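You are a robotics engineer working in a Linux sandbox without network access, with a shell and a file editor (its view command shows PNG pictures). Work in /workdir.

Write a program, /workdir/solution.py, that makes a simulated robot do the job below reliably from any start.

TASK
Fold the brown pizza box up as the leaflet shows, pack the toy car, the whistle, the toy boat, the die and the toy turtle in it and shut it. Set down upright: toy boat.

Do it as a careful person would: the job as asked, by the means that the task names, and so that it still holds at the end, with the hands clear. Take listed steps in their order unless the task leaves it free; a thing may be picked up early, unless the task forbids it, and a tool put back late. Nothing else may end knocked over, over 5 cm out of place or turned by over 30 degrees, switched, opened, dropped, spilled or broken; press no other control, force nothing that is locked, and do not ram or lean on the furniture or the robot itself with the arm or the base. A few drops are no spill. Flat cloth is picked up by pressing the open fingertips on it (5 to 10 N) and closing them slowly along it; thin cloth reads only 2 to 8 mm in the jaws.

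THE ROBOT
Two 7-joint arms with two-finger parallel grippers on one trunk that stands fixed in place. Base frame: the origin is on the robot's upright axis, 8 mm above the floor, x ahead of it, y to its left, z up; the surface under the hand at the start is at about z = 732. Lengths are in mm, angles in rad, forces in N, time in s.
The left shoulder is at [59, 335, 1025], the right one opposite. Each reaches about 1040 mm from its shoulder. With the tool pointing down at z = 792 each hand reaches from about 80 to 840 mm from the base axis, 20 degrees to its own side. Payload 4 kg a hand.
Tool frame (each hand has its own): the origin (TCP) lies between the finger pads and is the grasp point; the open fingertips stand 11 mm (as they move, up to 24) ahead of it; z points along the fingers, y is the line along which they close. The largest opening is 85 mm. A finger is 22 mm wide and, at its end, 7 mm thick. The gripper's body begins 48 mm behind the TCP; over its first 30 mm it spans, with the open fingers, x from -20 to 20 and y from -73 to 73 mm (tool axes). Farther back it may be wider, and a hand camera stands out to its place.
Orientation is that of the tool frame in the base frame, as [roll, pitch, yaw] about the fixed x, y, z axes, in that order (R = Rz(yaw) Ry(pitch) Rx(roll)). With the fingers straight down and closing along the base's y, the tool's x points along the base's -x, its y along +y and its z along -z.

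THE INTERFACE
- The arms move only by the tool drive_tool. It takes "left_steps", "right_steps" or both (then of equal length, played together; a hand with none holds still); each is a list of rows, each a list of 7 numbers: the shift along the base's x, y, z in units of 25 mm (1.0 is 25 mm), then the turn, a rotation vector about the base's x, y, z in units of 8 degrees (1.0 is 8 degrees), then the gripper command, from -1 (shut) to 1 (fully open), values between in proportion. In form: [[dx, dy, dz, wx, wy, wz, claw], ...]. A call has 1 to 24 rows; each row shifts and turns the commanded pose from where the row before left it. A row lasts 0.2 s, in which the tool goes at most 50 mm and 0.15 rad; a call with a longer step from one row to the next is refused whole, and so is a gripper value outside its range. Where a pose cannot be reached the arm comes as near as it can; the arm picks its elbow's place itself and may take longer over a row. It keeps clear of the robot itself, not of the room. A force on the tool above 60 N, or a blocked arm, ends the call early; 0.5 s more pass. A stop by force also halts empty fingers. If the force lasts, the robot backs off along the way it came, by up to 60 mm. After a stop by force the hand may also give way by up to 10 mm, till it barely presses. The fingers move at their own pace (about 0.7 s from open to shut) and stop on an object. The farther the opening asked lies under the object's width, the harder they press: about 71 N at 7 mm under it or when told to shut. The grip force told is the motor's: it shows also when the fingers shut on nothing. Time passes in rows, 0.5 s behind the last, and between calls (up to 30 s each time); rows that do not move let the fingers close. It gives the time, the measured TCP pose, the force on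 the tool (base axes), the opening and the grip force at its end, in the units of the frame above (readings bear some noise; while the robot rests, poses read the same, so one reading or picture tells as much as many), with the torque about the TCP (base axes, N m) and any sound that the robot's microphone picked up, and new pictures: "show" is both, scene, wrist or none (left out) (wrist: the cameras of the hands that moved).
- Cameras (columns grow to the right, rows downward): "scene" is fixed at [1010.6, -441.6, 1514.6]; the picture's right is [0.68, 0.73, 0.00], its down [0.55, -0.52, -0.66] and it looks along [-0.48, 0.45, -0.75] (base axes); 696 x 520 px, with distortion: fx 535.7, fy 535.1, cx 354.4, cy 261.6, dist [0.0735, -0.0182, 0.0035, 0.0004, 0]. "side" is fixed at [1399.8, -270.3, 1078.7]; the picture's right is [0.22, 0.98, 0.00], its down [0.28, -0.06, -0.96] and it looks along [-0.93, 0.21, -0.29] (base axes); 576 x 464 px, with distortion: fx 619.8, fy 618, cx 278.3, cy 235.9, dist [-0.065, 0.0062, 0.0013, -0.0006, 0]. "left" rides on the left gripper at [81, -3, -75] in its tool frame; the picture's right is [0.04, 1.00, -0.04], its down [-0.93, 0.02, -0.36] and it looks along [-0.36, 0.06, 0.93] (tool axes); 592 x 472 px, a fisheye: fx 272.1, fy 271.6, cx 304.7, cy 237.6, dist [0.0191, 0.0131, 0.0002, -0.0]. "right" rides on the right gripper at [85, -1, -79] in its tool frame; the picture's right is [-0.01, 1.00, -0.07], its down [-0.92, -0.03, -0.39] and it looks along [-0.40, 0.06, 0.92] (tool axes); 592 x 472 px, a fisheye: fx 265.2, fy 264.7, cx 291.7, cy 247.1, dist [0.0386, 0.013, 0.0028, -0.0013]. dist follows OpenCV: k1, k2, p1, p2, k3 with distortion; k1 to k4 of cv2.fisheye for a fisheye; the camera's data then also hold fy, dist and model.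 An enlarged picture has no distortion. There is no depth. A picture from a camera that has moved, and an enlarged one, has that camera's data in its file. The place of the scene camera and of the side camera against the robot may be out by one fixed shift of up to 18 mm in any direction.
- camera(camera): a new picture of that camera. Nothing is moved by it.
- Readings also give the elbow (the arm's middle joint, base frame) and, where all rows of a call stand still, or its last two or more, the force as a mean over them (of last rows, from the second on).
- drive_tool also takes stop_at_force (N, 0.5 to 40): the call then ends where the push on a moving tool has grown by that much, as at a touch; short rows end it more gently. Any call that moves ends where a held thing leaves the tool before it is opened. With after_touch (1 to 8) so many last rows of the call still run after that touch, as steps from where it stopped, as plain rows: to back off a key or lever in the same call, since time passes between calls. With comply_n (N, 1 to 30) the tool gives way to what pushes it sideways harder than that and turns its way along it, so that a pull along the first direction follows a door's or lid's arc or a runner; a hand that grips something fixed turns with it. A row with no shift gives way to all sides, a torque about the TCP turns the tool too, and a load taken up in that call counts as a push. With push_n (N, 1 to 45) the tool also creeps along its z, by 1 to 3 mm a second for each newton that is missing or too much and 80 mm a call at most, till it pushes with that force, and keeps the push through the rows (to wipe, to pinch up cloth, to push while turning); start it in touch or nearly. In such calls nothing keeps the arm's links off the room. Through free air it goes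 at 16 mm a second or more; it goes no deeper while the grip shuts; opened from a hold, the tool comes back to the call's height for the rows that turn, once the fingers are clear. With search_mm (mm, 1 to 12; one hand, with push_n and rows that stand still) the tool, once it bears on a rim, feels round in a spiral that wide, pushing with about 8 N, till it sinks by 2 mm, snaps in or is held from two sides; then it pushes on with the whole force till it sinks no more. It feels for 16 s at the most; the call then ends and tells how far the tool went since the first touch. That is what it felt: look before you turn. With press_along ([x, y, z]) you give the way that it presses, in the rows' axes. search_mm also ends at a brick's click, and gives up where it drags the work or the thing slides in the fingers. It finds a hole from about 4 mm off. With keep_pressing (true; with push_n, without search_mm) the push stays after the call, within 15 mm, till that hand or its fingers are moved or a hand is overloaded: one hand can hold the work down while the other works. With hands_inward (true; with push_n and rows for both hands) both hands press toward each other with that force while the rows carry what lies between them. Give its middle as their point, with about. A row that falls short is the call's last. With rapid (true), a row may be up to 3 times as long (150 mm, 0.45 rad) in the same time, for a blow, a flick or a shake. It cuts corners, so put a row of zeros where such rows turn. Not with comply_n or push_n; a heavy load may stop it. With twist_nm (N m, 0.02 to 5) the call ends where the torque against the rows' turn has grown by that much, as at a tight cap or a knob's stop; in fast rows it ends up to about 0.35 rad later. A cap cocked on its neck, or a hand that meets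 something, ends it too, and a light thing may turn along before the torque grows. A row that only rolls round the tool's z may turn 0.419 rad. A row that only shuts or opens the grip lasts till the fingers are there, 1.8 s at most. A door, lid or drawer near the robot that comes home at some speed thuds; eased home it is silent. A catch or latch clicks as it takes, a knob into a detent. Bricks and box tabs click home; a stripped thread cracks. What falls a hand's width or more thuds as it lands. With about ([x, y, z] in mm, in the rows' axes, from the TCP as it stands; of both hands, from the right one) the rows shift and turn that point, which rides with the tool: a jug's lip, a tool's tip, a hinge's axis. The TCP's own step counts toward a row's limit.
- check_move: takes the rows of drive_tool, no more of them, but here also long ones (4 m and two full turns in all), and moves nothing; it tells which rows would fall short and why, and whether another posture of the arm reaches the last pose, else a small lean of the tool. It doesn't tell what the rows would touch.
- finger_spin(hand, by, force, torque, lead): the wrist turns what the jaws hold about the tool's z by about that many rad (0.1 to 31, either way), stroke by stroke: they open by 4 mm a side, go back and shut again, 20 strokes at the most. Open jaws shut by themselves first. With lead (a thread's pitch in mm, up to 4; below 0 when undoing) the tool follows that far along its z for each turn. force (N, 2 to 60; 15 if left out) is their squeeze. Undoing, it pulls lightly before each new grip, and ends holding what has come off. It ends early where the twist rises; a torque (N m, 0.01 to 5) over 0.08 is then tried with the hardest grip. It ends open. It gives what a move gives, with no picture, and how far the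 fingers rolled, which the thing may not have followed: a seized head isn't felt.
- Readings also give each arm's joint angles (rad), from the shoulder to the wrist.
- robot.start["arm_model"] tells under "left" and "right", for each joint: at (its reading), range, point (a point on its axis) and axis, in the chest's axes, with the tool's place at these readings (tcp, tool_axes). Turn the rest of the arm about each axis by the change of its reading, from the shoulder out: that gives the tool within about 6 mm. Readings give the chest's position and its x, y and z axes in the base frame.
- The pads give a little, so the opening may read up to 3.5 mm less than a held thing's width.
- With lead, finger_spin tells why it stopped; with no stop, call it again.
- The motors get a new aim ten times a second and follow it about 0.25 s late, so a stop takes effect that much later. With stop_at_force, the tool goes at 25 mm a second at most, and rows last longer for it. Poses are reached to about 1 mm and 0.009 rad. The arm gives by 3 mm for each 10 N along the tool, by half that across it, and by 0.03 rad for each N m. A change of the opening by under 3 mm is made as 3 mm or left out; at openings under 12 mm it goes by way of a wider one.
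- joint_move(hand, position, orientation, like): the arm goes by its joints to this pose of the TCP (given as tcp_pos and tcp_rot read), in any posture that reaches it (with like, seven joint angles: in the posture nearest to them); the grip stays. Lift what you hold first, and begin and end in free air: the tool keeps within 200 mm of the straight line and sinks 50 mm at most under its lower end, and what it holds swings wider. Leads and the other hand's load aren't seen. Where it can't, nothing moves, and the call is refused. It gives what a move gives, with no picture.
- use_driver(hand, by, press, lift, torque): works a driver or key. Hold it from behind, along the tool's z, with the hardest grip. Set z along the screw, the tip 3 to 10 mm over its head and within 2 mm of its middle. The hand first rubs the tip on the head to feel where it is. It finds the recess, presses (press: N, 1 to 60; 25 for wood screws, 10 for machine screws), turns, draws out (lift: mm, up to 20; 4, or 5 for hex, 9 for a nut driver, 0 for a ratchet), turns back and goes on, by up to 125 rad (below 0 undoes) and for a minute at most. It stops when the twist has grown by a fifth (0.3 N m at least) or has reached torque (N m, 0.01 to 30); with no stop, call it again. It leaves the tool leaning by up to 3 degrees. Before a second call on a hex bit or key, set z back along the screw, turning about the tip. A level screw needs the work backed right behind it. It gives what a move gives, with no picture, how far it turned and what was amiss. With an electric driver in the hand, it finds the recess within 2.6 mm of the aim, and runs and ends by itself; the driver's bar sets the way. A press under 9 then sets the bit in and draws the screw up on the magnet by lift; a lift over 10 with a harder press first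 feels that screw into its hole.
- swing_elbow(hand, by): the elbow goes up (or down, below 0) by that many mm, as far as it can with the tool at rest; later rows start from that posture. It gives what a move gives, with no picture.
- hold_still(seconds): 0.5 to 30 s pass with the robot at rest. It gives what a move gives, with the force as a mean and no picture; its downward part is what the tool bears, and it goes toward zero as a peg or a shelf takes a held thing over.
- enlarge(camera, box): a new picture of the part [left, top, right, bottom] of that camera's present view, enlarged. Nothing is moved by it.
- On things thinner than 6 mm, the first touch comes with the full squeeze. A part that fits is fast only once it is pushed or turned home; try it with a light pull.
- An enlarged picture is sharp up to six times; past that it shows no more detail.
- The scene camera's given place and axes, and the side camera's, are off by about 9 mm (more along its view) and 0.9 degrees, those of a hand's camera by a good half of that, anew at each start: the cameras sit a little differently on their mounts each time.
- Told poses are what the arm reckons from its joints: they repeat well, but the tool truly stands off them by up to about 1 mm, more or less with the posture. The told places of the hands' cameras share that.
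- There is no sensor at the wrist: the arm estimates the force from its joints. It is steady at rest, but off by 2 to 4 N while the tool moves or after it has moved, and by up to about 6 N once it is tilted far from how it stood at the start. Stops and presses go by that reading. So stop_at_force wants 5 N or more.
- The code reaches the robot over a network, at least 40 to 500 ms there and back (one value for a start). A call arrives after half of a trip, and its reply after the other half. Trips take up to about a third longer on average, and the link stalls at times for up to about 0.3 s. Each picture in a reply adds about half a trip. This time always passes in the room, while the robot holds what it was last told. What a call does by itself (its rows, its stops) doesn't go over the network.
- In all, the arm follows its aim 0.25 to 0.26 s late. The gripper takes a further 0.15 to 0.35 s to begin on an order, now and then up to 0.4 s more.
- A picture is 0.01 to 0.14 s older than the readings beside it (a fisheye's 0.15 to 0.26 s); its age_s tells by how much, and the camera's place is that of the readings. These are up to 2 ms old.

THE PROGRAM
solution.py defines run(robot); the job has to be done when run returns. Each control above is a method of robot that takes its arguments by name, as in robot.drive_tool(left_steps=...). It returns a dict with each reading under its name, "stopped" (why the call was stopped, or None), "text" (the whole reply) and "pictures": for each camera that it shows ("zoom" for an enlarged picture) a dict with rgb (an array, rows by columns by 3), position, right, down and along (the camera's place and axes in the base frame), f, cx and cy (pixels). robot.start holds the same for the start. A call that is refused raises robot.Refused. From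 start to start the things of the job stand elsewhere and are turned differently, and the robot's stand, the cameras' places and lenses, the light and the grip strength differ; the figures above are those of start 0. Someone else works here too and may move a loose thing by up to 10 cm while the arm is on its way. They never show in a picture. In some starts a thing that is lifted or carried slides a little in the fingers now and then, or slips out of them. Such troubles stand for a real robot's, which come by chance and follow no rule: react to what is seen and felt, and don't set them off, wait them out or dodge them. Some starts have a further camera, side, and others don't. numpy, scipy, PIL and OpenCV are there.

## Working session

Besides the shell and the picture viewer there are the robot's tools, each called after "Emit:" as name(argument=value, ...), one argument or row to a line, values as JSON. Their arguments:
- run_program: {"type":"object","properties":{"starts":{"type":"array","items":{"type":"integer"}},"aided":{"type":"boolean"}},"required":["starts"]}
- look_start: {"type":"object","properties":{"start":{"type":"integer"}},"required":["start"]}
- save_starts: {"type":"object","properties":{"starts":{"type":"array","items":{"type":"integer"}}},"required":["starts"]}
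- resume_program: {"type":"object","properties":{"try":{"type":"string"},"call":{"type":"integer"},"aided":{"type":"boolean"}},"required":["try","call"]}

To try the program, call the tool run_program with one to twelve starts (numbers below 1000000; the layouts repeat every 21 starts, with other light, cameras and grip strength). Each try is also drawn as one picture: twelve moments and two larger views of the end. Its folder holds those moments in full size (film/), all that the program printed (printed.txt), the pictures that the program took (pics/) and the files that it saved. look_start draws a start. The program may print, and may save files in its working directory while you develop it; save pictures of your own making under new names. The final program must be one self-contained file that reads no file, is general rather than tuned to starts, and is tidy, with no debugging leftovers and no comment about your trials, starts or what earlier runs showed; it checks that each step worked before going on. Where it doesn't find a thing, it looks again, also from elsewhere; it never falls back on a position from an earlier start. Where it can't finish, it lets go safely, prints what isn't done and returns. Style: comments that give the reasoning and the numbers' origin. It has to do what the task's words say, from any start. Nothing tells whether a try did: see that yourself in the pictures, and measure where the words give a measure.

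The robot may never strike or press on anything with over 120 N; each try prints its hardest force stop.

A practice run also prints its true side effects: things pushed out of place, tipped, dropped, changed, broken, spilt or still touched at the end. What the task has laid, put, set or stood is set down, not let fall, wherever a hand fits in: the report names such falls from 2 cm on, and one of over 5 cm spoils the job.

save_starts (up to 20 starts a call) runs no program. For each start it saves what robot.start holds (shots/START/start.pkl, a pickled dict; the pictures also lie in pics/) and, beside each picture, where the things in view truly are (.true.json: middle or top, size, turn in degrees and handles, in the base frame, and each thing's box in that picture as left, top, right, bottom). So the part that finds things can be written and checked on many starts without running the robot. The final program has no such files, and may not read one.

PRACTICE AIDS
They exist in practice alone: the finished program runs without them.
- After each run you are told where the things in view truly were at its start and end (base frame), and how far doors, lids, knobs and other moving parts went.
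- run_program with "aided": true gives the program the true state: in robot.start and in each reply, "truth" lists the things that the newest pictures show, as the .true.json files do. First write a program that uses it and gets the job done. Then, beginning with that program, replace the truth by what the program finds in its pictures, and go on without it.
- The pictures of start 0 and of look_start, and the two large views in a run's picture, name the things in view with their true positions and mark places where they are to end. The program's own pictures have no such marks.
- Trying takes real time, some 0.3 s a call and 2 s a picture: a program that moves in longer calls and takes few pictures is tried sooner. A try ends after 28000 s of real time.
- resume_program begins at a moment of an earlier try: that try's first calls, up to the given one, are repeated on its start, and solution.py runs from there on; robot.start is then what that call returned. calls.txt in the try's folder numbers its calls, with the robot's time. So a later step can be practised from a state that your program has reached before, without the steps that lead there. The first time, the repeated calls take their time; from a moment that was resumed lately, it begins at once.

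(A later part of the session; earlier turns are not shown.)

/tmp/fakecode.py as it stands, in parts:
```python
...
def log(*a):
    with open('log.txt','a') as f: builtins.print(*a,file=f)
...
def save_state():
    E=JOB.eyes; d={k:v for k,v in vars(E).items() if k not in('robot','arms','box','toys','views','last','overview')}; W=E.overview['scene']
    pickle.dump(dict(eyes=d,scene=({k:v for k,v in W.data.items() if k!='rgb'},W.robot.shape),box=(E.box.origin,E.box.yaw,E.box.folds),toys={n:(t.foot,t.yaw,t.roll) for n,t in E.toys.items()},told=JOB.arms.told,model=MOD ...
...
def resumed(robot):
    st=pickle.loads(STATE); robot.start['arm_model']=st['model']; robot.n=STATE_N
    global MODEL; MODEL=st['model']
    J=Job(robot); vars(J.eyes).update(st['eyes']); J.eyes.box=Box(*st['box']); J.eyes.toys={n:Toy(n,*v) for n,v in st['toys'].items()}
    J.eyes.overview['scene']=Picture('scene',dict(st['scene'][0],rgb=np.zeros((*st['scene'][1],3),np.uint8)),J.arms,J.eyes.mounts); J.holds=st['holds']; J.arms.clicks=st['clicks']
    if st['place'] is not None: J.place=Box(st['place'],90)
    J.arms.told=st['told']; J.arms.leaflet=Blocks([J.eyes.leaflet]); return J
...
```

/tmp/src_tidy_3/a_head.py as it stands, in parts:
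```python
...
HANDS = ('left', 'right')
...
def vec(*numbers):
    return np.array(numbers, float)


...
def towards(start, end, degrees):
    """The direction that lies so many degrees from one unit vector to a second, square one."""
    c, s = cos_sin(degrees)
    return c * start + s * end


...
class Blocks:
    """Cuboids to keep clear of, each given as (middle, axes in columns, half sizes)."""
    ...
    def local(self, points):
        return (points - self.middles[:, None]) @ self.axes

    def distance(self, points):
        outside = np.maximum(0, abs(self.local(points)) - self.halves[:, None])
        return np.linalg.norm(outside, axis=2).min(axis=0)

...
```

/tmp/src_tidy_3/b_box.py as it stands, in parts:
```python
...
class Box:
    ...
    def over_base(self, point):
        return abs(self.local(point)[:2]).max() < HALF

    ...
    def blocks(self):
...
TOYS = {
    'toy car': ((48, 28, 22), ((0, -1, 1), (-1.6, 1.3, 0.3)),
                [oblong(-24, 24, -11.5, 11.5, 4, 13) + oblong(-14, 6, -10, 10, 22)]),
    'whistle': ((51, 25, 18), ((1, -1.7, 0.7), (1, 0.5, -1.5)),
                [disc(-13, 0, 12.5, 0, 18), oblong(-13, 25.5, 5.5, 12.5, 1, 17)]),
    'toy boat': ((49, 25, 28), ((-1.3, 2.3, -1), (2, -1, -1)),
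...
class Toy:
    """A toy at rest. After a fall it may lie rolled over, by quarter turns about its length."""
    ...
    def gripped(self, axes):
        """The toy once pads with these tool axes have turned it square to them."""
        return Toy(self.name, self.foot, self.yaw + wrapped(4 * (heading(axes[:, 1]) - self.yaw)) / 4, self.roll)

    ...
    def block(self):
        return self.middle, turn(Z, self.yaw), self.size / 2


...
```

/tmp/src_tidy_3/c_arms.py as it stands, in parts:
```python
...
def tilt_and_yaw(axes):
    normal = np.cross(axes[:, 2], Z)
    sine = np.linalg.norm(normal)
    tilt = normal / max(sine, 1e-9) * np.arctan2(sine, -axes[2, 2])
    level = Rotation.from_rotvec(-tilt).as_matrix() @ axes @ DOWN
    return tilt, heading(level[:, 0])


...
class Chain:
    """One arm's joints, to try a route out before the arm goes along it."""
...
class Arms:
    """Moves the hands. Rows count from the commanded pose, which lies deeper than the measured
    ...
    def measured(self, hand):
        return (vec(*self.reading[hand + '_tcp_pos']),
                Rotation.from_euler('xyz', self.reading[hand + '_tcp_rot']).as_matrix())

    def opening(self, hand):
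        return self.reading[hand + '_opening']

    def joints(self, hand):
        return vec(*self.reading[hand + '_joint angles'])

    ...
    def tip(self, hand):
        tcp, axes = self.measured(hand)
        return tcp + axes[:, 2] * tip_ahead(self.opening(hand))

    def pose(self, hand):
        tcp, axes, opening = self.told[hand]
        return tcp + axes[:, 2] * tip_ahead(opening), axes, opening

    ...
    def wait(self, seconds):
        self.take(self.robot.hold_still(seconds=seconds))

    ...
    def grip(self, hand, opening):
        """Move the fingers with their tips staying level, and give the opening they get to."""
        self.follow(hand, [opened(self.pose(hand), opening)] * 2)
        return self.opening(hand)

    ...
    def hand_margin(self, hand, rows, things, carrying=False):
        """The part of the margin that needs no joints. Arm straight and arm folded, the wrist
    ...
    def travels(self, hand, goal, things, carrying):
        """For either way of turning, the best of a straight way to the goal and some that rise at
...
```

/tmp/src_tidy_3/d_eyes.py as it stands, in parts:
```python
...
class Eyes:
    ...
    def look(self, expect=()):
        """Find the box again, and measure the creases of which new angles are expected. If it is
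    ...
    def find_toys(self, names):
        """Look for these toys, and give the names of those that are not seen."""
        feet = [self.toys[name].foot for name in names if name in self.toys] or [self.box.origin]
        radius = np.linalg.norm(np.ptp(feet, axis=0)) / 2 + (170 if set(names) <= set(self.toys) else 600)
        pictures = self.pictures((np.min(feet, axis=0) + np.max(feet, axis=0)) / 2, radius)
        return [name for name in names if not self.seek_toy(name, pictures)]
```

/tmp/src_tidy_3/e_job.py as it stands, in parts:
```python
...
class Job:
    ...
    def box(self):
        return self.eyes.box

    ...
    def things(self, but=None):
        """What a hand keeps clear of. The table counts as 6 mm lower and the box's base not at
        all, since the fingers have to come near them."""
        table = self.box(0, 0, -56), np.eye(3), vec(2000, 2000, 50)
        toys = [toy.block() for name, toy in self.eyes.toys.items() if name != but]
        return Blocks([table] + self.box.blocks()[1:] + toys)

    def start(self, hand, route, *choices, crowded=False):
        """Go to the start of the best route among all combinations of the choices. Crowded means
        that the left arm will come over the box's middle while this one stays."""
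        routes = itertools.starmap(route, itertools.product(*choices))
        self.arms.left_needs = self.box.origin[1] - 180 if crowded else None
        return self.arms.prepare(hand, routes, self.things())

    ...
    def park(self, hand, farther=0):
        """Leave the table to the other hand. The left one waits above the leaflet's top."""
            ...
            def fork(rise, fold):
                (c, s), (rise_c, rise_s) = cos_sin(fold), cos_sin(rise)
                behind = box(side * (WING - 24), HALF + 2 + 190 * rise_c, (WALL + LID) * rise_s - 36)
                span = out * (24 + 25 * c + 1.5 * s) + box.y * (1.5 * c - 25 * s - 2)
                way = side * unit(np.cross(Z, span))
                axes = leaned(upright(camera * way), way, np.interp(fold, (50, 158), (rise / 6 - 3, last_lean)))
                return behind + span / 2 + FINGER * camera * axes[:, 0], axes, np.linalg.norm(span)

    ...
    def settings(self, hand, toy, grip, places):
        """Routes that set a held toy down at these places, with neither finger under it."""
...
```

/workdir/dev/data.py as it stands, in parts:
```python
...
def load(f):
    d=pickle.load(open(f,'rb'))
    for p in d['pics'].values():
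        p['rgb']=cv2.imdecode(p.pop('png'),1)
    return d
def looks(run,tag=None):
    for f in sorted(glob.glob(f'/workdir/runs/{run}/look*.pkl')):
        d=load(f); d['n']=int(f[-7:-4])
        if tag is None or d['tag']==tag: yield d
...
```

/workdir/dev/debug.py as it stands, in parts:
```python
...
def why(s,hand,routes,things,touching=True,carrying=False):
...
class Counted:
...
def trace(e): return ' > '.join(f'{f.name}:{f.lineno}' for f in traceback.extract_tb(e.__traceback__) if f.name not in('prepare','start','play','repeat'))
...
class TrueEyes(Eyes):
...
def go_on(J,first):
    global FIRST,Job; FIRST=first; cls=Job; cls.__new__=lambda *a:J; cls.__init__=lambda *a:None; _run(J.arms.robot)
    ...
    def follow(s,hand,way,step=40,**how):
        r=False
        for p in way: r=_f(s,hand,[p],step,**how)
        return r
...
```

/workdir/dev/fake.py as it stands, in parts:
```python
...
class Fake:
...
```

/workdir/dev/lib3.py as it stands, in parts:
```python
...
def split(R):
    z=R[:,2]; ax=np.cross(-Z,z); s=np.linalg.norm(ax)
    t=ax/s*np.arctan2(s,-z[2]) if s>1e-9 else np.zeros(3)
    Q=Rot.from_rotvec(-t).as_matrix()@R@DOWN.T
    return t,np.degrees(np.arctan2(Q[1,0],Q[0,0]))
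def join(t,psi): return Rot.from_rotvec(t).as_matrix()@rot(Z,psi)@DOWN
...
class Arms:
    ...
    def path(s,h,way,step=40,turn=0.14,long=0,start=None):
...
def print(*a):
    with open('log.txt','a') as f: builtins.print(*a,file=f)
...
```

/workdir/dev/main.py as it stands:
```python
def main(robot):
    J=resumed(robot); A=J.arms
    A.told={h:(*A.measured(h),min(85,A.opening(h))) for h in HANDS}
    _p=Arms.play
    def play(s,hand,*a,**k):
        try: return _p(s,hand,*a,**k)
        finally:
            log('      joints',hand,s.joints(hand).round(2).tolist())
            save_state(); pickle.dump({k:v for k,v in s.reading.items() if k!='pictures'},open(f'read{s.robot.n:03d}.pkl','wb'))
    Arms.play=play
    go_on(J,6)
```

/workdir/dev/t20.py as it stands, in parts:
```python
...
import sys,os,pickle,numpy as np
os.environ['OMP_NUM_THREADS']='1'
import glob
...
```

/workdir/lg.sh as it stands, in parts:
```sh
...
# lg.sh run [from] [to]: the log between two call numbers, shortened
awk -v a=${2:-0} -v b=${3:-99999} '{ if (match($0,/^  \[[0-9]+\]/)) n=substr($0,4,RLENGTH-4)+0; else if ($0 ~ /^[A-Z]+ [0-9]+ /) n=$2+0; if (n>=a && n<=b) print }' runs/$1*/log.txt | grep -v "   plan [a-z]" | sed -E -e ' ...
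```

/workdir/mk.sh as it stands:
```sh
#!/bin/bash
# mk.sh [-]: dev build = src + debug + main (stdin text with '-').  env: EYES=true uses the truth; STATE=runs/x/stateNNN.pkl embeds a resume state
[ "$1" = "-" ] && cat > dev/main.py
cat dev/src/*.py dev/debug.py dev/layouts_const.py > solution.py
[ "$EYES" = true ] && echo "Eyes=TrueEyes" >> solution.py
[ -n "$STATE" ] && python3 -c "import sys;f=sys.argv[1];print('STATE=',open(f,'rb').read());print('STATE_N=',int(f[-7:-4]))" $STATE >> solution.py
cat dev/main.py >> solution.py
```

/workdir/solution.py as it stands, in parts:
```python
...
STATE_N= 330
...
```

Emit:
resume_program(
  try="079_start6309",
  call=330,
  aided=true,
)

```text
start 6309: the program ran to its end; ended at 839 s after 190 calls; force stops 0; side effects: none; picture: runs/081_start6309/film.png
truly, at the start (base frame, mm): brown pizza box middle [548.0, -139.0, 739.0], turned -84.0 degrees; toy car middle [450.0, 31.0, 747.0], turned 111.0 degrees; brown pizza box inside top [550.0, -139.0, 740.0], turned -84.0 degrees; whistle middle [377.0, -18.0, 746.0], turned -125.0 degrees; toy boat middle [692.0, 43.0, 750.0], turned -147.0 degrees; die middle [863.0, 49.0, 749.0], turned -60.0 degrees; toy turtle middle [889.0, -131.0, 747.0], turned -10.0 degrees; box leaflet middle [603.0, 185.0, 870.0], turned 3.0 degrees; brown pizza box right front ear middle [455.0, -251.0, 739.0], turned to -0.0 degrees (shut 90.0, open 0.0); brown pizza box right side middle [558.0, -241.0, 739.0], turned to 0.0 degrees (shut 90.0, open 0.0); brown pizza box front wall middle [446.0, -149.0, 739.0], turned to -0.0 degrees (shut 90.0, open 0.0); brown pizza box wall top middle [423.0, -152.0, 739.0], turned to 0.0 degrees (shut 90.0, open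 0.0); brown pizza box inner wall middle [399.0, -154.0, 739.0], turned to 0.0 degrees (shut 90.0, open 0.0); brown pizza box left side middle [538.0, -37.0, 739.0], turned to 0.0 degrees (shut 90.0, open 0.0); brown pizza box right back ear middle [659.0, -230.0, 739.0], turned to 0.0 degrees (shut 90.0, open 0.0); brown pizza box back wall middle [650.0, -129.0, 739.0], turned to -0.0 degrees (shut 90.0, open 0.0)
truly, at the end (base frame, mm): brown pizza box middle [604.0, -164.0, 739.0], turned 88.0 degrees; toy car middle [560.0, -124.0, 750.0], turned 177.0 degrees; brown pizza box inside top [602.0, -164.0, 740.0], turned 88.0 degrees; whistle middle [634.0, -136.0, 749.0], turned -20.0 degrees; toy boat middle [558.0, -203.0, 753.0], turned 177.0 degrees; die middle [588.0, -168.0, 752.0], turned 177.0 degrees; toy turtle middle [636.0, -195.0, 750.0], turned -5.0 degrees; box leaflet middle [603.0, 185.0, 870.0], turned 3.0 degrees; brown pizza box left back ear middle [523.0, -219.0, 759.0], turned to 89.4 degrees (shut 90.0, open 0.0); folded orange t-shirt middle [464.0, 409.0, 768.0], turned 94.0 degrees; brown pizza box left lid wing middle [596.0, -241.0, 762.0], turned to 89.5 degrees (shut 90.0, open 0.0); brown pizza box left side middle [600.0, -245.0, 759.0], turned to 89.7 degrees (shut 90.0, open 0.0); folded orange t-shirt middle [454.0, 404.0, 747.0], turned 91.0 degrees; brown pizza box back wall middle [521.0, -160.0, 759.0], turned to 87.1 degrees (shut 90.0, open 0.0); brown pizza box lid middle [597.0, -164.0, 777.0], turned to 94.8 degrees (shut 90.0, open 0.0); brown pizza box left front ear middle [680.0, -223.0, 759.0], turned to 89.5 degrees (shut 90.0, open 0.0)
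truly, parts that move: brown pizza box right front ear turns from 90 (shut) to 0 (open) degrees: -0 at the start, -27.9 to 153.3 on the way, 89.5 at the end; brown pizza box right side turns from 90 (shut) to 0 (open) degrees: 0 at the start, 0 to 146.2 on the way, 89.6 at the end; brown pizza box front wall turns from 90 (shut) to 0 (open) degrees: -0 at the start, -0 to 90.8 on the way, 89.3 at the end; brown pizza box wall top turns from 90 (shut) to 0 (open) degrees: 0 at the start, 0 to 94.5 on the way, 85.6 at the end; brown pizza box inner wall turns from 90 (shut) to 0 (open) degrees: 0 at the start, 0 to 109.9 on the way, 93.4 at the end; brown pizza box left side turns from 90 (shut) to 0 (open) degrees: 0 at the start, 0 to 144.5 on the way, 89.7 at the end; brown pizza box right back ear turns from 90 (shut) to 0 (open) degrees: 0 at the start, -27.9 to 158.5 on the way, 89.4 at the end; brown pizza box back wall turns from 90 (shut) to 0 (open) degrees: -0 at the start, -1.3 to 88.9 on the way, 87.1 at the end
```

```bash
cd /workdir && head -90 runs/081_start6309/log.txt | sed -E -e 's/ (s|fe|be)[+-]=(8[89]|9[01])//g' -e 's/ +/ /g' -e 's/\[ /[/g' -e 's/oF \[[^]]*\] //' | cut -c1-190
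```

```text
TOYS 334 580s cpu1 stle[321. -76.] 236 err[-3. -1.] 2 t0 s0.66 
 [335] hover<park l [478.7 176.4 319.5] err [-1.3 0. -0.5] F [-1.4 1.8 -2.7] g 0.0 box[577, -150, 739] 90 t0 fr=89 ri=86 in=93 fl=63 w+=94
 joints left [0.41, 0.07, 0.41, 1.69, -0.03, 1.4, -1.57]
 plan hover<park left score 20 rank 1 rows 3 swing 0 cpu 0.0
 plan grasp stle right 48 score 20 cpu 0
 [337] take_toy<pack_toy r [102.8 247.9 72.9] err [-0.4 0.2 0.3] F [-0.1 -1.4 2.9] g 50.0 box[605, -164, 739] 87 t0 ba=34 li=-1 fl=63 w+=93 w-=91
 joints right [0.66, 0.85, -0.49, 1.55, 0.49, 1.35, 0.0]
 plan take_toy<pack_toy right score 18 rank 1 rows 28 swing 0 cpu 0.2
TOYS 341 592s cpu0 stle[322. -79.] 232 err[-2. -4.] -2 t0 s0.76 
 [342] take_toy<pack_toy r [86.9 252.4 7.3] err [-0.4 0.7 0.6] F [0.4 -2.5 2.7] g 50.0 box[605, -164, 739] 87 t0 ba=34 li=-1 fl=63 w+=93 w-=91
 joints right [0.67, 0.94, -0.44, 1.63, 0.54, 1.18, -0.05]
 [343] pinch<take_toy r [87.3 252. 7.7] err [0. 0.3 1.1] F [0.2 -2.1 2.2] g 25.6 box[605, -164, 739] 87 t0 ba=34 li=-1 fl=63 w+=93 w-=91
 joints right [0.67, 0.94, -0.44, 1.62, 0.54, 1.19, -0.04]
 [344] take_toy<pack_toy r [103.2 248.3 73.7] err [-0. 0.6 1.2] F [-1. 0.1 0.1] g 25.6 box[605, -164, 739] 87 t0 ba=34 li=-1 fl=63 w+=93 w-=91
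 joints right [0.66, 0.85, -0.5, 1.54, 0.49, 1.36, -0.0]
 [345] carry<pack_toy r [34.5 -23.6 74.4] err [0.3 0.8 1.1] F [1.6 -0.3 2.3] g 25.6 box[605, -164, 739] 87 t0 fr=89 ri=86 in=93 ba=34
 joints right [0.04, 0.77, -0.68, 1.86, 1.44, 0.67, 1.46]
 plan carry<pack_toy right score 9 rank 3 rows 22 swing 0 cpu 0.4
LOOK 349 606s cpu2 [605.6 -164.7 736. ] 87.0 ag[25. 45.] err[0.6 -0.7] 0.0 ba=38/34 
 [350] carry<pack_toy r [34.1 -23.4 74.6] err [-0.1 0.9 1.3] F [1.7 -0.2 1.5] g 25.6 box[605, -164, 739] 87 t0 fr=89 ri=86 in=93 ba=34
 joints right [0.02, 0.82, -0.69, 1.76, 1.39, 0.71, 1.52]
 plan carry<pack_toy right score 10 rank 3 rows 3 swing 0 cpu 0.2
LOOK 354 611s cpu1 [604.6 -164.3 736. ] 87.1 ag[52.] err[-0.4 -0.3] 0.1 ba=32/34 
 [355] pack_toy<pack r [33.9 -24.5 23.5] err [0. 0.8 0.3] F [1.4 -0.8 2.2] g 25.6 box[605, -164, 739] 87 t0 fr=89 ri=86 in=93 ba=34
 joints right [0.07, 0.9, -0.61, 1.79, 1.55, 0.65, 1.36]
 [356] pack_toy<pack r [33.6 -24.4 12.2] err [-0.3 0.9 1. ] F [0.9 -1.3 1.2] g 25.6 box[605, -164, 739] 87 t0 fr=89 ri=86 in=93 ba=34
 joints right [0.08, 0.92, -0.59, 1.79, 1.58, 0.64, 1.32]
 [357] pack_toy<pack r [34.3 -24.5 12. ] err [0.4 0.8 0.7] F [0.5 -0.3 1.2] g 34.9 box[605, -164, 739] 87 t0 fr=89 ri=86 in=93 ba=34
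 joints right [0.09, 0.92, -0.59, 1.79, 1.58, 0.64, 1.32]
 [358] pack_toy<pack r [33.9 -24.9 73.1] err [0. 0.4 -0.2] F [1.9 0.2 0.5] g 34.9 box[605, -164, 739] 87 t0 fr=89 ri=86 in=93 ba=34
 joints right [0.04, 0.81, -0.67, 1.76, 1.38, 0.69, 1.53]
LOOK 362 618s cpu1 [604.1 -164.1 736. ] 87.2 ag[56.] err[-0.9 -0.1] 0.2 ba=32/34 
TOYS 366 620s cpu0 stle[636. -136.] 340 err[1. -0.] 0 t0 s0.79 
 packed whistle [48.7 65.7]
TOYS 370 622s cpu0 boat[693. 41.] 216 err[1. -2.] 3 t0 s0.74 
 [371] hover<park l [350. 221.4 320.1] err [0.2 0.1 0.1] F [-2.2 -0. -1. ] g 0.0 box[605, -164, 739] 87 t0 fr=89 ri=86 in=93 ba=34
 joints left [0.59, 0.13, 0.26, 1.61, -0.03, 1.4, -1.9]
 plan hover<park left score 20 rank 1 rows 4 swing 0 cpu 0.0
 plan grasp boat right 10 score 20 cpu 0
 [372] take_toy<pack_toy r [206.2 -74.3 73.1] err [-0. 0.8 0.2] F [-0.6 0.4 1.1] g 42.0 box[605, -164, 739] 87 t0 fr=89 ri=86 in=93 w+=93
 joints right [0.36, 1.12, -0.52, 0.78, 0.51, 1.15, -0.11]
 plan take_toy<pack_toy right score 19 rank 1 rows 19 swing 0 cpu 0.1
TOYS 376 631s cpu1 boat[692. 42.] 216 err[-0. -1.] 3 t0 s0.79 
 [377] take_toy<pack_toy r [209.8 -78.5 3.3] err [-0.2 1.3 -0.1] F [1.1 1.1 3.1] g 42.0 box[605, -164, 739] 87 t0 fr=89 ri=86 in=93 ba=34
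 joints right [0.37, 1.22, -0.49, 0.8, 0.52, 1.04, -0.12]
 [378] pinch<take_toy r [209.9 -79.1 4.5] err [-0.1 0.7 1. ] F [0.9 1. 3.3] g 24.4 box[605, -164, 739] 87 t0 fr=89 ri=86 in=93 ba=34
 joints right [0.37, 1.21, -0.49, 0.8, 0.52, 1.04, -0.12]
 [379] take_toy<pack_toy r [205.5 -74.5 73.6] err [-0.7 0.5 0.7] F [0. -0.4 0.6] g 24.4 box[605, -164, 739] 87 t0 fr=89 ri=86 in=93 w+=93
 joints right [0.35, 1.12, -0.54, 0.78, 0.52, 1.15, -0.11]
 [380] carry<pack_toy r [-41.8 43.8 70.8] err [-0.6 1.3 0.9] F [0.9 0.9 0.6] g 24.4 box[605, -164, 739] 87 t0 ri=86 in=93 ba=34 li=-1 w-=91
 joints right [0.07, 0.66, -0.33, 1.76, 0.46, 0.64, -0.72]
 plan carry<pack_toy right score 20 rank 1 rows 9 swing 0 cpu 0.1
LOOK 384 641s cpu1 [604.2 -164.4 736. ] 87.2 ag[57.] err[-0.8 -0.4] 0.2 ba=34/34 
 [385] pack_toy<pack r [-41.4 43.7 19.4] err [-0.5 1.2 -0.5] F [0. -0.1 2.7] g 24.4 box[605, -164, 739] 87 t0 ri=86 in=93 ba=34 w-=91
 joints right [0.12, 0.74, -0.26, 1.79, 0.51, 0.51, -0.78]
 [386] pack_toy<pack r [-40.8 43.9 8.2] err [0.1 1.3 0.3] F [0.1 0.9 3.2] g 24.4 box[605, -164, 739] 87 t0 fr=89 ri=86 in=93 ba=34
 joints right [0.13, 0.77, -0.24, 1.8, 0.52, 0.48, -0.79]
 [387] pack_toy<pack r [-40.8 44.1 8.9] err [0.1 1.6 0.9] F [-0. 0.8 3.4] g 33.6 box[605, -164, 739] 87 t0 fr=89 ri=86 in=93 ba=34
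 joints right [0.13, 0.77, -0.24, 1.8, 0.52, 0.48, -0.79]
 [388] pack_toy<pack r [-41.4 43.7 70.4] err [-0.5 1.2 0.4] F [1.2 -0.3 -0.4] g 33.6 box[605, -164, 739] 87 t0 ri=86 in=93 ba=34 li=-1 w-=91
 joints right [0.06, 0.66, -0.34, 1.76, 0.47, 0.64, -0.73]
LOOK 392 648s cpu1 [604.2 -164.7 736. ] 87.1 ag[58.] err[-0.8 -0.7] 0.1 ba=34/34 
TOYS 396 650s cpu0 boat[558. -204.] 176 err[-0. -1.] -1 t0 s0.83 
 packed toy boat [54.3 62.2]
TOYS 404 654s cpu1 die[863. 48.] 32 err[-0. -1.] 2 t0 s0.63 
 [405] hover<park l [349.8 222.3 320.1] err [0.5 0.2 0.1] F [-0.9 -0. -2.7] g 0.0 box[605, -164, 739] 87 t0 ri=86 in=93 ba=34 li=-1 w-=91
 joints left [0.59, 0.13, 0.26, 1.61, -0.03, 1.4, -1.91]
 plan hover<park left score 20 rank 1 rows 1 swing 0 cpu 0.0
 plan grasp die right 36 score 20 cpu 0
 [407] take_toy<pack_toy r [216.7 -234.9 71. ] err [0.2 0.1 -0.2] F [1.7 2.4 1. ] g 40.7 box[605, -164, 739] 87 t0 fr=89 ri=86 in=93
 joints right [0.31, 1.18, -0.28, 0.78, 0.24, 0.58, 0.06]
 plan take_toy<pack_toy right score 18 rank 1 rows 10 swing 1 cpu 0.1
TOYS 411 661s cpu1 die[863. 48.] 28 err[-0. -1.] -2 t0 s0.68 
 [412] take_toy<pack_toy r [228.5 -251.3 7.1] err [0.2 0.5 -0.8] F [1.3 1.1 2.9] g 40.7 box[605, -164, 739] 87 t0 fr=89 ri=86 in=93 w+=93
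 joints right [0.33, 1.34, -0.28, 0.63, 0.24, 0.57, 0.08]
 [413] pinch<take_toy r [227.8 -251.8 8.1] err [-0.5 0. 0.1] F [1.5 1. 1.7] g 23.1 box[605, -164, 739] 87 t0 fr=89 ri=86 in=93 w+=93
 joints right [0.33, 1.33, -0.28, 0.64, 0.24, 0.57, 0.08]
 [414] take_toy<pack_toy r [216. -235. 71.2] err [-0.5 0. -0.1] F [1.5 1.6 -0.3] g 23.1 box[605, -164, 739] 87 t0 fr=89 ri=86 in=93
 joints right [0.31, 1.18, -0.28, 0.78, 0.23, 0.58, 0.06]
 [415] carry<pack_toy r [-9.1 15.7 73.4] err [-0.1 0.3 -0.2] F [0.6 -1.4 2.5] g 23.1 box[605, -164, 739] 87 t0 fr=89 ri=86 in=93 ba=34
 joints right [0.8, 1.1, 0.54, 1.02, 0.07, 1.42, -2.1]
 plan carry<pack_toy right score 15 rank 3 rows 22 swing 0 cpu 0.1
LOOK 419 675s cpu1 [604.3 -164.7 736. ] 87.4 ag[59.] err[-0.7 -0.7] 0.4 ba=36/34 
 [420] pack_toy<pack r [-9. 15.4 23.1] err [-0.1 -0.1 -0.5] F [-0.9 -0.3 2. ] g 23.1 box[605, -164, 739] 87 t0 fr=89 ri=86 in=93 ba=34
 joints right [0.79, 1.17, 0.53, 1.03, 0.05, 1.34, -2.13]
 [421] pack_toy<pack r [-9.2 15.8 11.4] err [-0.3 0.3 -0.2] F [0.1 -2.4 3.7] g 23.1 box[605, -164, 739] 87 t0 fr=89 ri=86 in=93 ba=34
 joints right [0.79, 1.19, 0.53, 1.03, 0.04, 1.33, -2.13]
 [422] pack_toy<pack r [-8.6 15.7 10.8] err [0.3 0.2 -0.8] F [0.4 -1.9 2.4] g 32.3 box[605, -164, 739] 87 t0 fr=89 ri=86 in=93 ba=34
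 joints right [0.79, 1.19, 0.52, 1.03, 0.04, 1.32, -2.13]
 [423] pack_toy<pack r [-8.9 15.7 73.7] err [-0. 0.2 0.1] F [-0.3 -2. -0.2] g 32.3 box[605, -164, 739] 87 t0 fr=89 ri=86 in=93 ba=34
```

```bash
cd /workdir && STATE=runs/080_start6309/state330.pkl ./mk.sh - <<'E'
def main(robot):
    J=resumed(robot); A=J.arms; robot.n=346
    A.told={h:(*A.measured(h),min(85,A.opening(h))) for h in HANDS}
    for h in HANDS: log(h,A.tip(h),tilt_and_yaw(A.pose(h)[1]),A.pose(h)[1][:,2].round(2).tolist(),A.pose(h)[1][:,0].round(2).tolist(),A.opening(h),A.joints(h).round(2).tolist(), A.chains[h].limits.tolist())
    J.eyes.look(); J.eyes.look(); del J.eyes.toys['whistle']; J.eyes.find_toys(['toy car'])
    save_state(); pickle.dump({k:v for k,v in A.reading.items() if k!='pictures'},open('read.pkl','wb'))
    try: J.park('left')
    except Failed as e: log('park',e)
E
```

```text
(no output)
```

Emit:
resume_program(
  try="079_start6309",
  call=346,
  aided=true,
)

```text
start 6309: the program ran to its end; ended at 612 s after 12 calls; force stops 0; side effects: order whistle is still touched; picture: runs/082_start6309/film.png
truly, at the start (base frame, mm): brown pizza box middle [548.0, -139.0, 739.0], turned -84.0 degrees; toy car middle [450.0, 31.0, 747.0], turned 111.0 degrees; brown pizza box inside top [550.0, -139.0, 740.0], turned -84.0 degrees; whistle middle [377.0, -18.0, 746.0], turned -125.0 degrees; toy boat middle [692.0, 43.0, 750.0], turned -147.0 degrees; die middle [863.0, 49.0, 749.0], turned -60.0 degrees; toy turtle middle [889.0, -131.0, 747.0], turned -10.0 degrees; box leaflet middle [603.0, 185.0, 870.0], turned 3.0 degrees; brown pizza box right front ear middle [455.0, -251.0, 739.0], turned to -0.0 degrees (shut 90.0, open 0.0);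 brown pizza box right side middle [558.0, -241.0, 739.0], turned to 0.0 degrees (shut 90.0, open 0.0); brown pizza box front wall middle [446.0, -149.0, 739.0], turned to -0.0 degrees (shut 90.0, open 0.0); brown pizza box wall top middle [423.0, -152.0, 739.0], turned to 0.0 degrees (shut 90.0, open 0.0); brown pizza box inner wall middle [399.0, -154.0, 739.0], turned to 0.0 degrees (shut 90.0, open 0.0); brown pizza box left side middle [538.0, -37.0, 739.0], turned to 0.0 degrees (shut 90.0, open 0.0); brown pizza box right back ear middle [659.0, -230.0, 739.0], turned to 0.0 degrees (shut 90.0, open 0.0); brown pizza box back wall middle [650.0, -129.0, 739.0], turned to -0.0 degrees (shut 90.0, open 0.0)
truly, at the end (base frame, mm): brown pizza box middle [577.0, -150.0, 739.0], turned 90.0 degrees; toy car middle [533.0, -113.0, 750.0], turned 179.0 degrees; brown pizza box inside top [575.0, -150.0, 740.0], turned 90.0 degrees; whistle middle [330.0, -56.0, 811.0], turned -124.0 degrees; toy boat middle [692.0, 43.0, 750.0], turned -147.0 degrees; die middle [863.0, 49.0, 749.0], turned -60.0 degrees; toy turtle middle [889.0, -131.0, 747.0], turned -10.0 degrees; brown pizza box right lid wing middle [415.0, -74.0, 829.0], turned to 94.2 degrees (shut 90.0, open 0.0); brown pizza box lid flap middle [353.0, -150.0, 882.0], turned to 63.0 degrees (shut 90.0, open 0.0); brown pizza box lid middle [407.0, -150.0, 816.0], turned to 0.0 degrees (shut 90.0, open 0.0); brown pizza box right back ear middle [499.0, -92.0, 759.0], turned to 90.9 degrees (shut 90.0, open 0.0); brown pizza box back wall middle [480.0, -150.0, 752.0], turned to 41.0 degrees (shut 90.0, open 0.0); brown pizza box left lid wing middle [415.0, -227.0, 829.0], turned to 90.7 degrees (shut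 90.0, open 0.0); brown pizza box left back ear middle [499.0, -208.0, 759.0], turned to 90.2 degrees (shut 90.0, open 0.0); brown pizza box right side middle [577.0, -69.0, 759.0], turned to 89.7 degrees (shut 90.0, open 0.0); brown pizza box left side middle [577.0, -232.0, 759.0], turned to 89.8 degrees (shut 90.0, open 0.0)
truly, parts that move: brown pizza box right front ear turns from 90 (shut) to 0 (open) degrees: -0 at the start, -0 to -0 on the way, -0 at the end; brown pizza box right side turns from 90 (shut) to 0 (open) degrees: 0 at the start, 0 to 89.7 on the way, 89.7 at the end; brown pizza box front wall turns from 90 (shut) to 0 (open) degrees: -0 at the start, -0 to 89.3 on the way, 89.3 at the end; brown pizza box wall top turns from 90 (shut) to 0 (open) degrees: 0 at the start, 0 to 86.2 on the way, 86.2 at the end; brown pizza box inner wall turns from 90 (shut) to 0 (open) degrees: 0 at the start, 0 to 92.8 on the way, 92.8 at the end; brown pizza box left side turns from 90 (shut) to 0 (open) degrees: 0 at the start, 0 to 89.8 on the way, 89.8 at the end; brown pizza box right back ear turns from 90 (shut) to 0 (open) degrees: 0 at the start, 0 to 90.9 on the way, 90.9 at the end; brown pizza box back wall turns from 90 (shut) to 0 (open) degrees: -0 at the start, -0 to 41 on the way, 41 at the end
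```

```bash
cd /workdir && ls -d runs/08*; ls runs/082*; cat runs/082*/log.txt | cut -c1-400
```

```text
runs/080_start6309
runs/081_start6309
runs/082_start6309
calls.txt
film
film.png
log.txt
look350.pkl
look354.pkl
look358.pkl
pics
printed.txt
read.pkl
solution.py
state350.pkl
state354.pkl
state358.pkl
left [ 400.4  329.7 1056. ] (array([-0.,  0.,  0.]), np.float64(-89.98833038494769)) [-0.0, -0.0, -1.0] [-0.0, 1.0, 0.0] 0.0 [0.39, 0.07, 0.42, 1.68, -0.03, 1.4, -1.53] [[-3.05433, 3.05433], [-2.19911, 2.19911], [-3.05433, 3.05433], [0.03491, 2.53073], [-3.05433, 3.05433], [-2.04204, 2.04204], [-3.05433, 3.05433]]
right [333.5 -54.8 810.9] (array([-0.6,  0.1,  0. ]), np.float64(-110.31251116529587)) [-0.09, -0.59, -0.8] [0.32, 0.75, -0.58] 25.6 [0.81, 0.93, -0.35, 1.4, 0.46, 1.5, -0.08] [[-3.05433, 3.05433], [-2.19911, 2.19911], [-3.05433, 3.05433], [0.03491, 2.53073], [-3.05433, 3.05433], [-2.04204, 2.04204], [-3.05433, 3.05433]]
LOOK 350 608s cpu1 [ 576.6 -150.5  736. ] 90.0 ag[58.] err[-0.4 -0.5] 0.0 ba=40/41 
LOOK 354 610s cpu1 [ 576.7 -150.1  736. ] 90.1 ag[58.] err[-0.3 -0.1] 0.1 ba=40/41 
TOYS 358 612s cpu0   car[ 533. -112.] 180 err[0. 1.] 1 t0 s0.87 
   plan FAILED hover<park left the left hand has no clear way
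       why 8 work  /1 travel  /7 arm oth1/10=2@6 j4=12@7 /8
       why 8 work  /1 travel  /7 arm oth1/10=2@6 j4=12@7 /8
park the left hand has no clear way
```

```bash
cd /workdir && cat dev/fake.py && sed -n 1,167p dev/src/b_box.py | grep -n "class Toy" ; grep -n "class Toy" -A62 dev/src/*.py | cut -d- -f3- | cut -c1-150
```

```text
"""kinematic stand-in: python3 dev/fake.py [-v] starts...  runs solution.py without physics"""
import sys,pickle,runpy,os,traceback,copy,numpy as np
from scipy.spatial.transform import Rotation as Rot
sys.path.insert(0,'/workdir/dev')
import lib3
CODE=open(os.environ.get('CODE','/workdir/solution.py')).read()
class Fake:
    class Refused(Exception): pass
    def __init__(s,i):
        import json
        s.start=pickle.load(open(f'/workdir/shots/{i}/start.pkl','rb')); T={}
        for j,c in [(j,c) for j in ((i+21)%42,i) for c in ('scene','side','left','right')]:
            f=f'/workdir/shots/{j}/pics/000_{c}.true.json'
            if os.path.exists(f): T.update({t['name']:t for t in json.load(open(f))['things']})
        T.setdefault('box leaflet',dict(name='box leaflet',centre=[600,165,870],yaw=0))
        s.start['truth']=list(T.values()); s.d=dict(s.start); s.calls=0; s.held=0
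        s.ch={h:lib3.Chain(s.start['arm_model'][h],s.d['chest position'],s.d['chest axes']) for h in lib3.HANDS}
    def reply(s,t,text=''):
        s.calls+=1; s.d.update(clock=s.d['clock']+t+0.3,text=text,stopped=None); return dict(s.d)
    def drive_tool(s,left_steps=None,right_steps=None,**kw):
        text=''
        for h,rows in (('left',left_steps),('right',right_steps)):
            if not rows: continue
            n=len(rows); assert n<=24
            p=np.array(s.d[h+'_tcp_pos']); R=lib3.rpy(s.d[h+'_tcp_rot']); q=np.array(s.d[h+'_joint angles'])
            for r in np.array(rows):
                assert np.linalg.norm(r[:3])<=2.0001 and np.linalg.norm(r[3:6])*np.radians(8)<=0.1501,r
                p=p+25*r[:3]; R=Rot.from_rotvec(r[3:6]*np.radians(8)).as_matrix()@R
                q,m=s.ch[h].step(q,p,R)
                if m<0: text='out of reach'
            s.d.update({h+'_tcp_pos':p.tolist(),h+'_tcp_rot':Rot.from_matrix(R).as_euler('xyz').tolist(),h+'_joint angles':q.tolist(),h+'_opening':(r[6]+1)*42.5 or s.held})
            if r[6]>-1: s.held=0
        for h in lib3.HANDS: s.d[h+'_contact_force']=[0,0,30]
        r=s.reply(0.2*n+0.5,text)
        if kw.get('stop_at_force',99)<10: r['stopped']='force'
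        return r
    def joint_move(s,hand,position,orientation,like):
        s.d.update({hand+'_joint angles':like,hand+'_tcp_pos':position,hand+'_tcp_rot':orientation}); return s.reply(0.7)
    def hold_still(s,seconds): return s.reply(seconds)
    def camera(s,camera): return s.reply(0)
    def enlarge(s,camera,box): return s.reply(0)
def one(i):
    os.makedirs(f'/tmp/fake{i}',exist_ok=True); os.chdir(f'/tmp/fake{i}'); open('log.txt','w').close(); r=Fake(i%100); err='ok'
    try:
        ns={'print':lambda *a:open('log.txt','a').write('why STOPPED\n')}; exec(compile(CODE,'solution.py','exec'),ns); ns['SEED']=i*(i>99)
        def pinch(self,hand,lo,hi,what,pose=None):
            w=pose and pose[2]; self.arms.follow(hand,[pose],carrying=True) if pose else self.arms.grip(hand,0)
            self.arms.clicks+=2
            if hi>30: self.arms.reading[hand+'_opening']=r.held=w
        ns['Job'].pinch=pinch; ns['run'](r)
    except Exception as e:
        tb=traceback.extract_tb(e.__traceback__); err=repr(e)+' '+' > '.join(f'{f.name}:{f.lineno}' for f in tb[3:] if f.name not in('prepare','start','play'))
    L=[l.strip() for l in open('log.txt') if ' plan' in l]; err+=''.join(['\n    '+l.strip() for l in open('log.txt') if l.strip().startswith(('RETRY','why'))][:3])
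    import re
    low=[' '.join(l.split()[1:5]).replace(' score','') for l in L if 'FAILED' in l or float(re.search(r'score (\S+)',l).group(1))<9]
    cpu=sum(float(l.split()[-1]) for l in L if 'cpu' in l)
    return f"{i} {r.d['clock']:.0f}s {r.calls} calls cpu {cpu:.0f} {err} | {'; '.join(low)}"+('\n'+'\n'.join(L) if '-v' in sys.argv else '')
if __name__=='__main__':
    from multiprocessing import Pool
    S=[int(a) for a in sys.argv[1:] if a[0]!='-'] or range(21)
    with Pool(2) as p:
        for t in p.imap(one,S): print(t,flush=True)
124:class Toy:
dev/src/b_box.py:124:class Toy:
    """A toy at rest. After a fall it may lie rolled over, by quarter turns about its length."""

    def __init__(self, name, foot, yaw, roll=0):
        self.name, self.foot, self.yaw, self.roll = name, foot, yaw, roll
        self.axes, self.size = turn(Z, yaw) @ turn(X, roll), abs(turn(X, roll)) @ TOYS[name][0]
        self.middle = foot + Z * self.size[2] / 2
        self.capsized = name == 'toy boat' and roll != 0

    def parts(self):
        size, _, parts = TOYS[self.name]
        return [self.middle + (part - Z * size[2] / 2) @ self.axes.T for part in parts]

    def half_extent(self, yaw):
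        """How far it reaches from its middle, along x and y of axes turned by the yaw."""
        return (abs(turn(Z, self.yaw - yaw)) @ self.size)[:2] / 2

    def shift_to(self, other):
        """How far off a finger aimed at this toy would meet the other. Its ends count alike."""
        alike = 4 if self.name == 'die' else 2
        return (np.linalg.norm(other.foot - self.foot) + abs(wrapped(alike * (other.yaw - self.yaw))) / alike / 4
                + 5 * (other.axes[:, 2] @ self.axes[:, 2] < 0.5))

    def gripped(self, axes):
        """The toy once pads with these tool axes have turned it square to them."""
        return Toy(self.name, self.foot, self.yaw + wrapped(4 * (heading(axes[:, 1]) - self.yaw)) / 4, self.roll)

    def carried(self, grip, pose):
        """The toy once a hand that took it in the one pose has set it down in the other."""
        about = pose[1] @ grip[1].T
        axes, middle = about @ self.axes, pose[0] + about @ (self.middle - grip[0])
        roll = 90 * round(heading((axes[2, 2], axes[2, 1])) / 90)
        return Toy(self.name, middle + self.foot - self.middle, heading(axes[:, 0]), roll)

    def block(self):
        return self.middle, turn(Z, self.yaw), self.size / 2


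def leaflet_block(foot, yaw):
    """The leaflet, 420 by 306, leans back on a stand at 60 degrees from the middle of its foot."""
    axes = turn(Z, yaw) @ turn(X, 60)
    return foot + 153 * axes[:, 1], axes, vec(210, 153, 0)
```

```bash
cd /workdir
cat > dev/t30.py <<'E'
"""offline: the stuck moment of a try, with the kinematic stand-in"""
import sys,os,pickle,glob,numpy as np
sys.path.insert(0,'/workdir/dev')
code=''.join(open(f).read() for f in sorted(glob.glob('/workdir/dev/src/*.py'))+['/workdir/dev/debug.py','/workdir/dev/layouts_const.py'])
os.makedirs('/tmp/t30',exist_ok=True); os.chdir('/tmp/t30'); open('log.txt','w').close()
exec(compile(code,'code','exec'))
import fake
D='/workdir/runs/082_start6309/'
STATE=open(D+'state358.pkl','rb').read(); STATE_N=358
r=fake.Fake(9); r.start=pickle.load(open(D+'read.pkl','rb')); r.start['arm_model']=pickle.loads(STATE)['model']; r.d=dict(r.start)
r.ch={h:fake.lib3.Chain(r.start['arm_model'][h],r.d['chest position'],r.d['chest axes']) for h in HANDS}
J=resumed(Counted(r)); A=J.arms; hand='right'
tip,axes,_=A.pose(hand); grip=(tip-35*Z+35*axes[:,2],axes,25.6); toy=Toy('whistle',vec(330,-56,736),236).gripped(axes)
J.holds[hand]='whistle',grip
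if __name__=='__main__':
    for places in (J.goals,J.stopovers):
        S=list(J.settings(hand,toy,grip,places)); print(places.__name__,len(list(places(toy))),len(S))
        for legs in S:
            first,*rest=itertools.chain(*legs); print('  ',J.box.local(first[0]),first[1][:,2].round(2).tolist(),end=' ')
            open('log.txt','w').close(); why(A,hand,[legs],J.things(),False,True); print(open('log.txt').read().split('\n')[0].strip(), [round(m) for _,m,_ in A.travels(hand,first,J.things(),True)])
    print('start margin',A.hand_margin(hand,[A.told[hand]],J.things(),True),A.hand_margin(hand,[A.told[hand]],J.things(),False))
E
python3 dev/t30.py
```

```text
goals 48 0
stopovers 21 0
start margin 20 20
```

```bash
cd /workdir && nproc && cat dev/ed.py && cat > dev/t31.py <<'E'
"""stand-in stress test of packing: each toy is moved by up to 100 mm while the arm is on its way. t31.py SRC first_seed n_seeds [layouts]"""
import sys,os,glob,pickle,re,collections,numpy as np
os.environ['OMP_NUM_THREADS']='1'
sys.path.insert(0,'/workdir/dev'); import fake
SRC,S0,N=sys.argv[1],int(sys.argv[2]),int(sys.argv[3])
code=''.join(open(f).read() for f in sorted(glob.glob(SRC+'/*.py'))+['/workdir/dev/debug.py','/workdir/dev/layouts_const.py'])+'\nEyes=TrueEyes\n'
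exec(compile(code,'code','exec'))
def trial(J,r,L,seed):
    d=f'/tmp/t31/{L}_{seed}'; os.makedirs(d,exist_ok=True); os.chdir(d); open('log.txt','w').close()
    g=np.random.default_rng(1000*seed+L); E=J.eyes; looks=collections.Counter()
    def find_toys(names):
        if len(names)==1 and names[0] in E.toys:
            n=names[0]; looks[n]+=1
            if looks[n]==2:
                B=Blocks(E.box.blocks()+[E.leaflet]+[t.block() for m,t in E.toys.items() if m!=n]); t=E.toys[n]
                g=np.random.default_rng([seed,L,list(TOYS).index(n)])
                for _ in range(200):
                    u=Toy(n,t.foot+g.uniform(30,100)*towards(X,Y,g.uniform(0,360)),t.yaw+g.uniform(-25,25))
                    ends=u.middle+np.outer((1,0,-1),u.axes[:,0])*(u.size[0]-u.size[1])/2
                    if B.distance(ends).min()>u.size[1]/2+8 and not E.box.over_base(u.foot) and 280<u.foot[0]<940 and u.foot[1]<E.leaflet_foot[1]-10:
                        E.toys[n]=u; log('MOVED',n,u.foot,round(u.yaw),'local',E.box.local(u.foot)); break
        return [n for n in names if n not in E.toys or E.box.folds['lid']]
    E.find_toys=find_toys
    _prep=Arms.prepare; last=[None]
    def prepare(s,*a,**k): last[0]=_prep(s,*a,**k); return last[0]
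    Arms.prepare=prepare
    _drag=Job.drag_clear
    def drag(s,hand,toy):
        _drag(s,hand,toy); log('DRAGGED',toy.name); E.toys[toy.name]=Toy(toy.name,toy.foot+(last[0][1][1][0]-last[0][1][0][0]),toy.yaw,toy.roll)
    Job.drag_clear=drag
    _take=Job.take_toy; held=[None]
    def take(s,name): held[0]=_take(s,name); return held[0]
    Job.take_toy=take
    _let=Job.let_go
    def let(s,hand):
        if s.holds.get(hand,[0])[0] in TOYS: t=held[0][1]; E.toys[t.name]=t; log('PUT BACK',t.name)
        _let(s,hand)
    Job.let_go=let
    out=[]; globals()['print']=lambda *a:out.append(' '.join(a))
    go_on(J,5); T=open('log.txt').read()
    return L,seed,(out or [''])[0][:110],T.count('RETRY'),T.count('PUT BACK'),T.count('DRAGGED')
def layout(L):
    os.makedirs('/tmp/t31',exist_ok=True); os.chdir('/tmp/t31'); r=fake.Fake(L)
    def pinch(self,hand,lo,hi,what,pose=None):
        w=pose and pose[2]; self.arms.follow(hand,[pose],carrying=True) if pose else self.arms.grip(hand,0)
        self.arms.clicks+=2
        if hi>30: self.arms.reading[hand+'_opening']=r.held=w
    Job.pinch=pinch; J=Job(Counted(r))
    for f in (J.find_work,J.fold_sides,J.fold_ears,J.fold_front,J.fold_lid): f()
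    res=[]
    for seed in range(S0,S0+N):
        a,b=os.pipe()
        if not os.fork():
            try: v=trial(J,r,L,seed)
            except BaseException as e: v=(L,seed,'CRASH '+repr(e)+trace(e),0,0,0)
            os.write(b,pickle.dumps(v)); os._exit(0)
        os.wait(); res.append(pickle.loads(os.read(a,99999))); os.close(a); os.close(b)
    return res
if __name__=='__main__':
    from multiprocessing import Pool
    with Pool(os.cpu_count()) as p: R=sum(p.map(layout,[int(a) for a in sys.argv[4:]] or range(21),1),[])
    for v in R:
        if v[2]: builtins.print(v)
    builtins.print(len(R),'trials; stopped',sum(bool(v[2]) for v in R),'retries',sum(v[3] for v in R),'put back',sum(v[4] for v in R),[v[:2] for v in R if v[4]],'dragged',sum(v[5] for v in R))
E
export OMP_NUM_THREADS=1; time timeout 560 python3 dev/t31.py /tmp/src_tidy_3 0 2
```

```text
2
"""tiny helper: sub(file, old, new); func(file, name, newtext) replaces a def (any indent)"""
import re
def P(f): return f if f.startswith('/') else '/workdir/dev/'+({'a':'src/a_head.py','b':'src/b_box.py','c':'src/c_arms.py','d':'src/d_eyes.py','e':'src/e_job.py'}.get(f,f))
def sub(f,old,new,n=1):
    s=open(P(f)).read(); assert s.count(old)==n,(s.count(old),old); open(P(f),'w').write(s.replace(old,new))
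def func(f,name,new):
    s=open(P(f)).read(); m=list(re.finditer(r'^( *)def '+name+r'\(.*\n(?:(?:\1 .*)?\n)*',s,re.M)); assert len(m)==1,(name,len(m)); m=m[0]
    tail=len(m.group(0))-len(m.group(0).rstrip('\n'))
    open(P(f),'w').write(s[:m.start()]+(new.strip('\n')+'\n'*tail if new.strip() else '')+s[m.end():])
(8, 0, 'Stopped, as the left hand has no clear way. Not done: packing the toy car; packing the whistle; packing the to', 6, 1, 0)
(17, 0, 'Stopped, as the right hand has no clear way. Not done: getting every toy into the box; shutting the lid', 12, 0, 0)
42 trials; stopped 2 retries 23 put back 3 [(4, 0), (8, 0), (12, 0)] dragged 0
real	2m33.048s
user	4m49.934s
sys	0m0.691s
```

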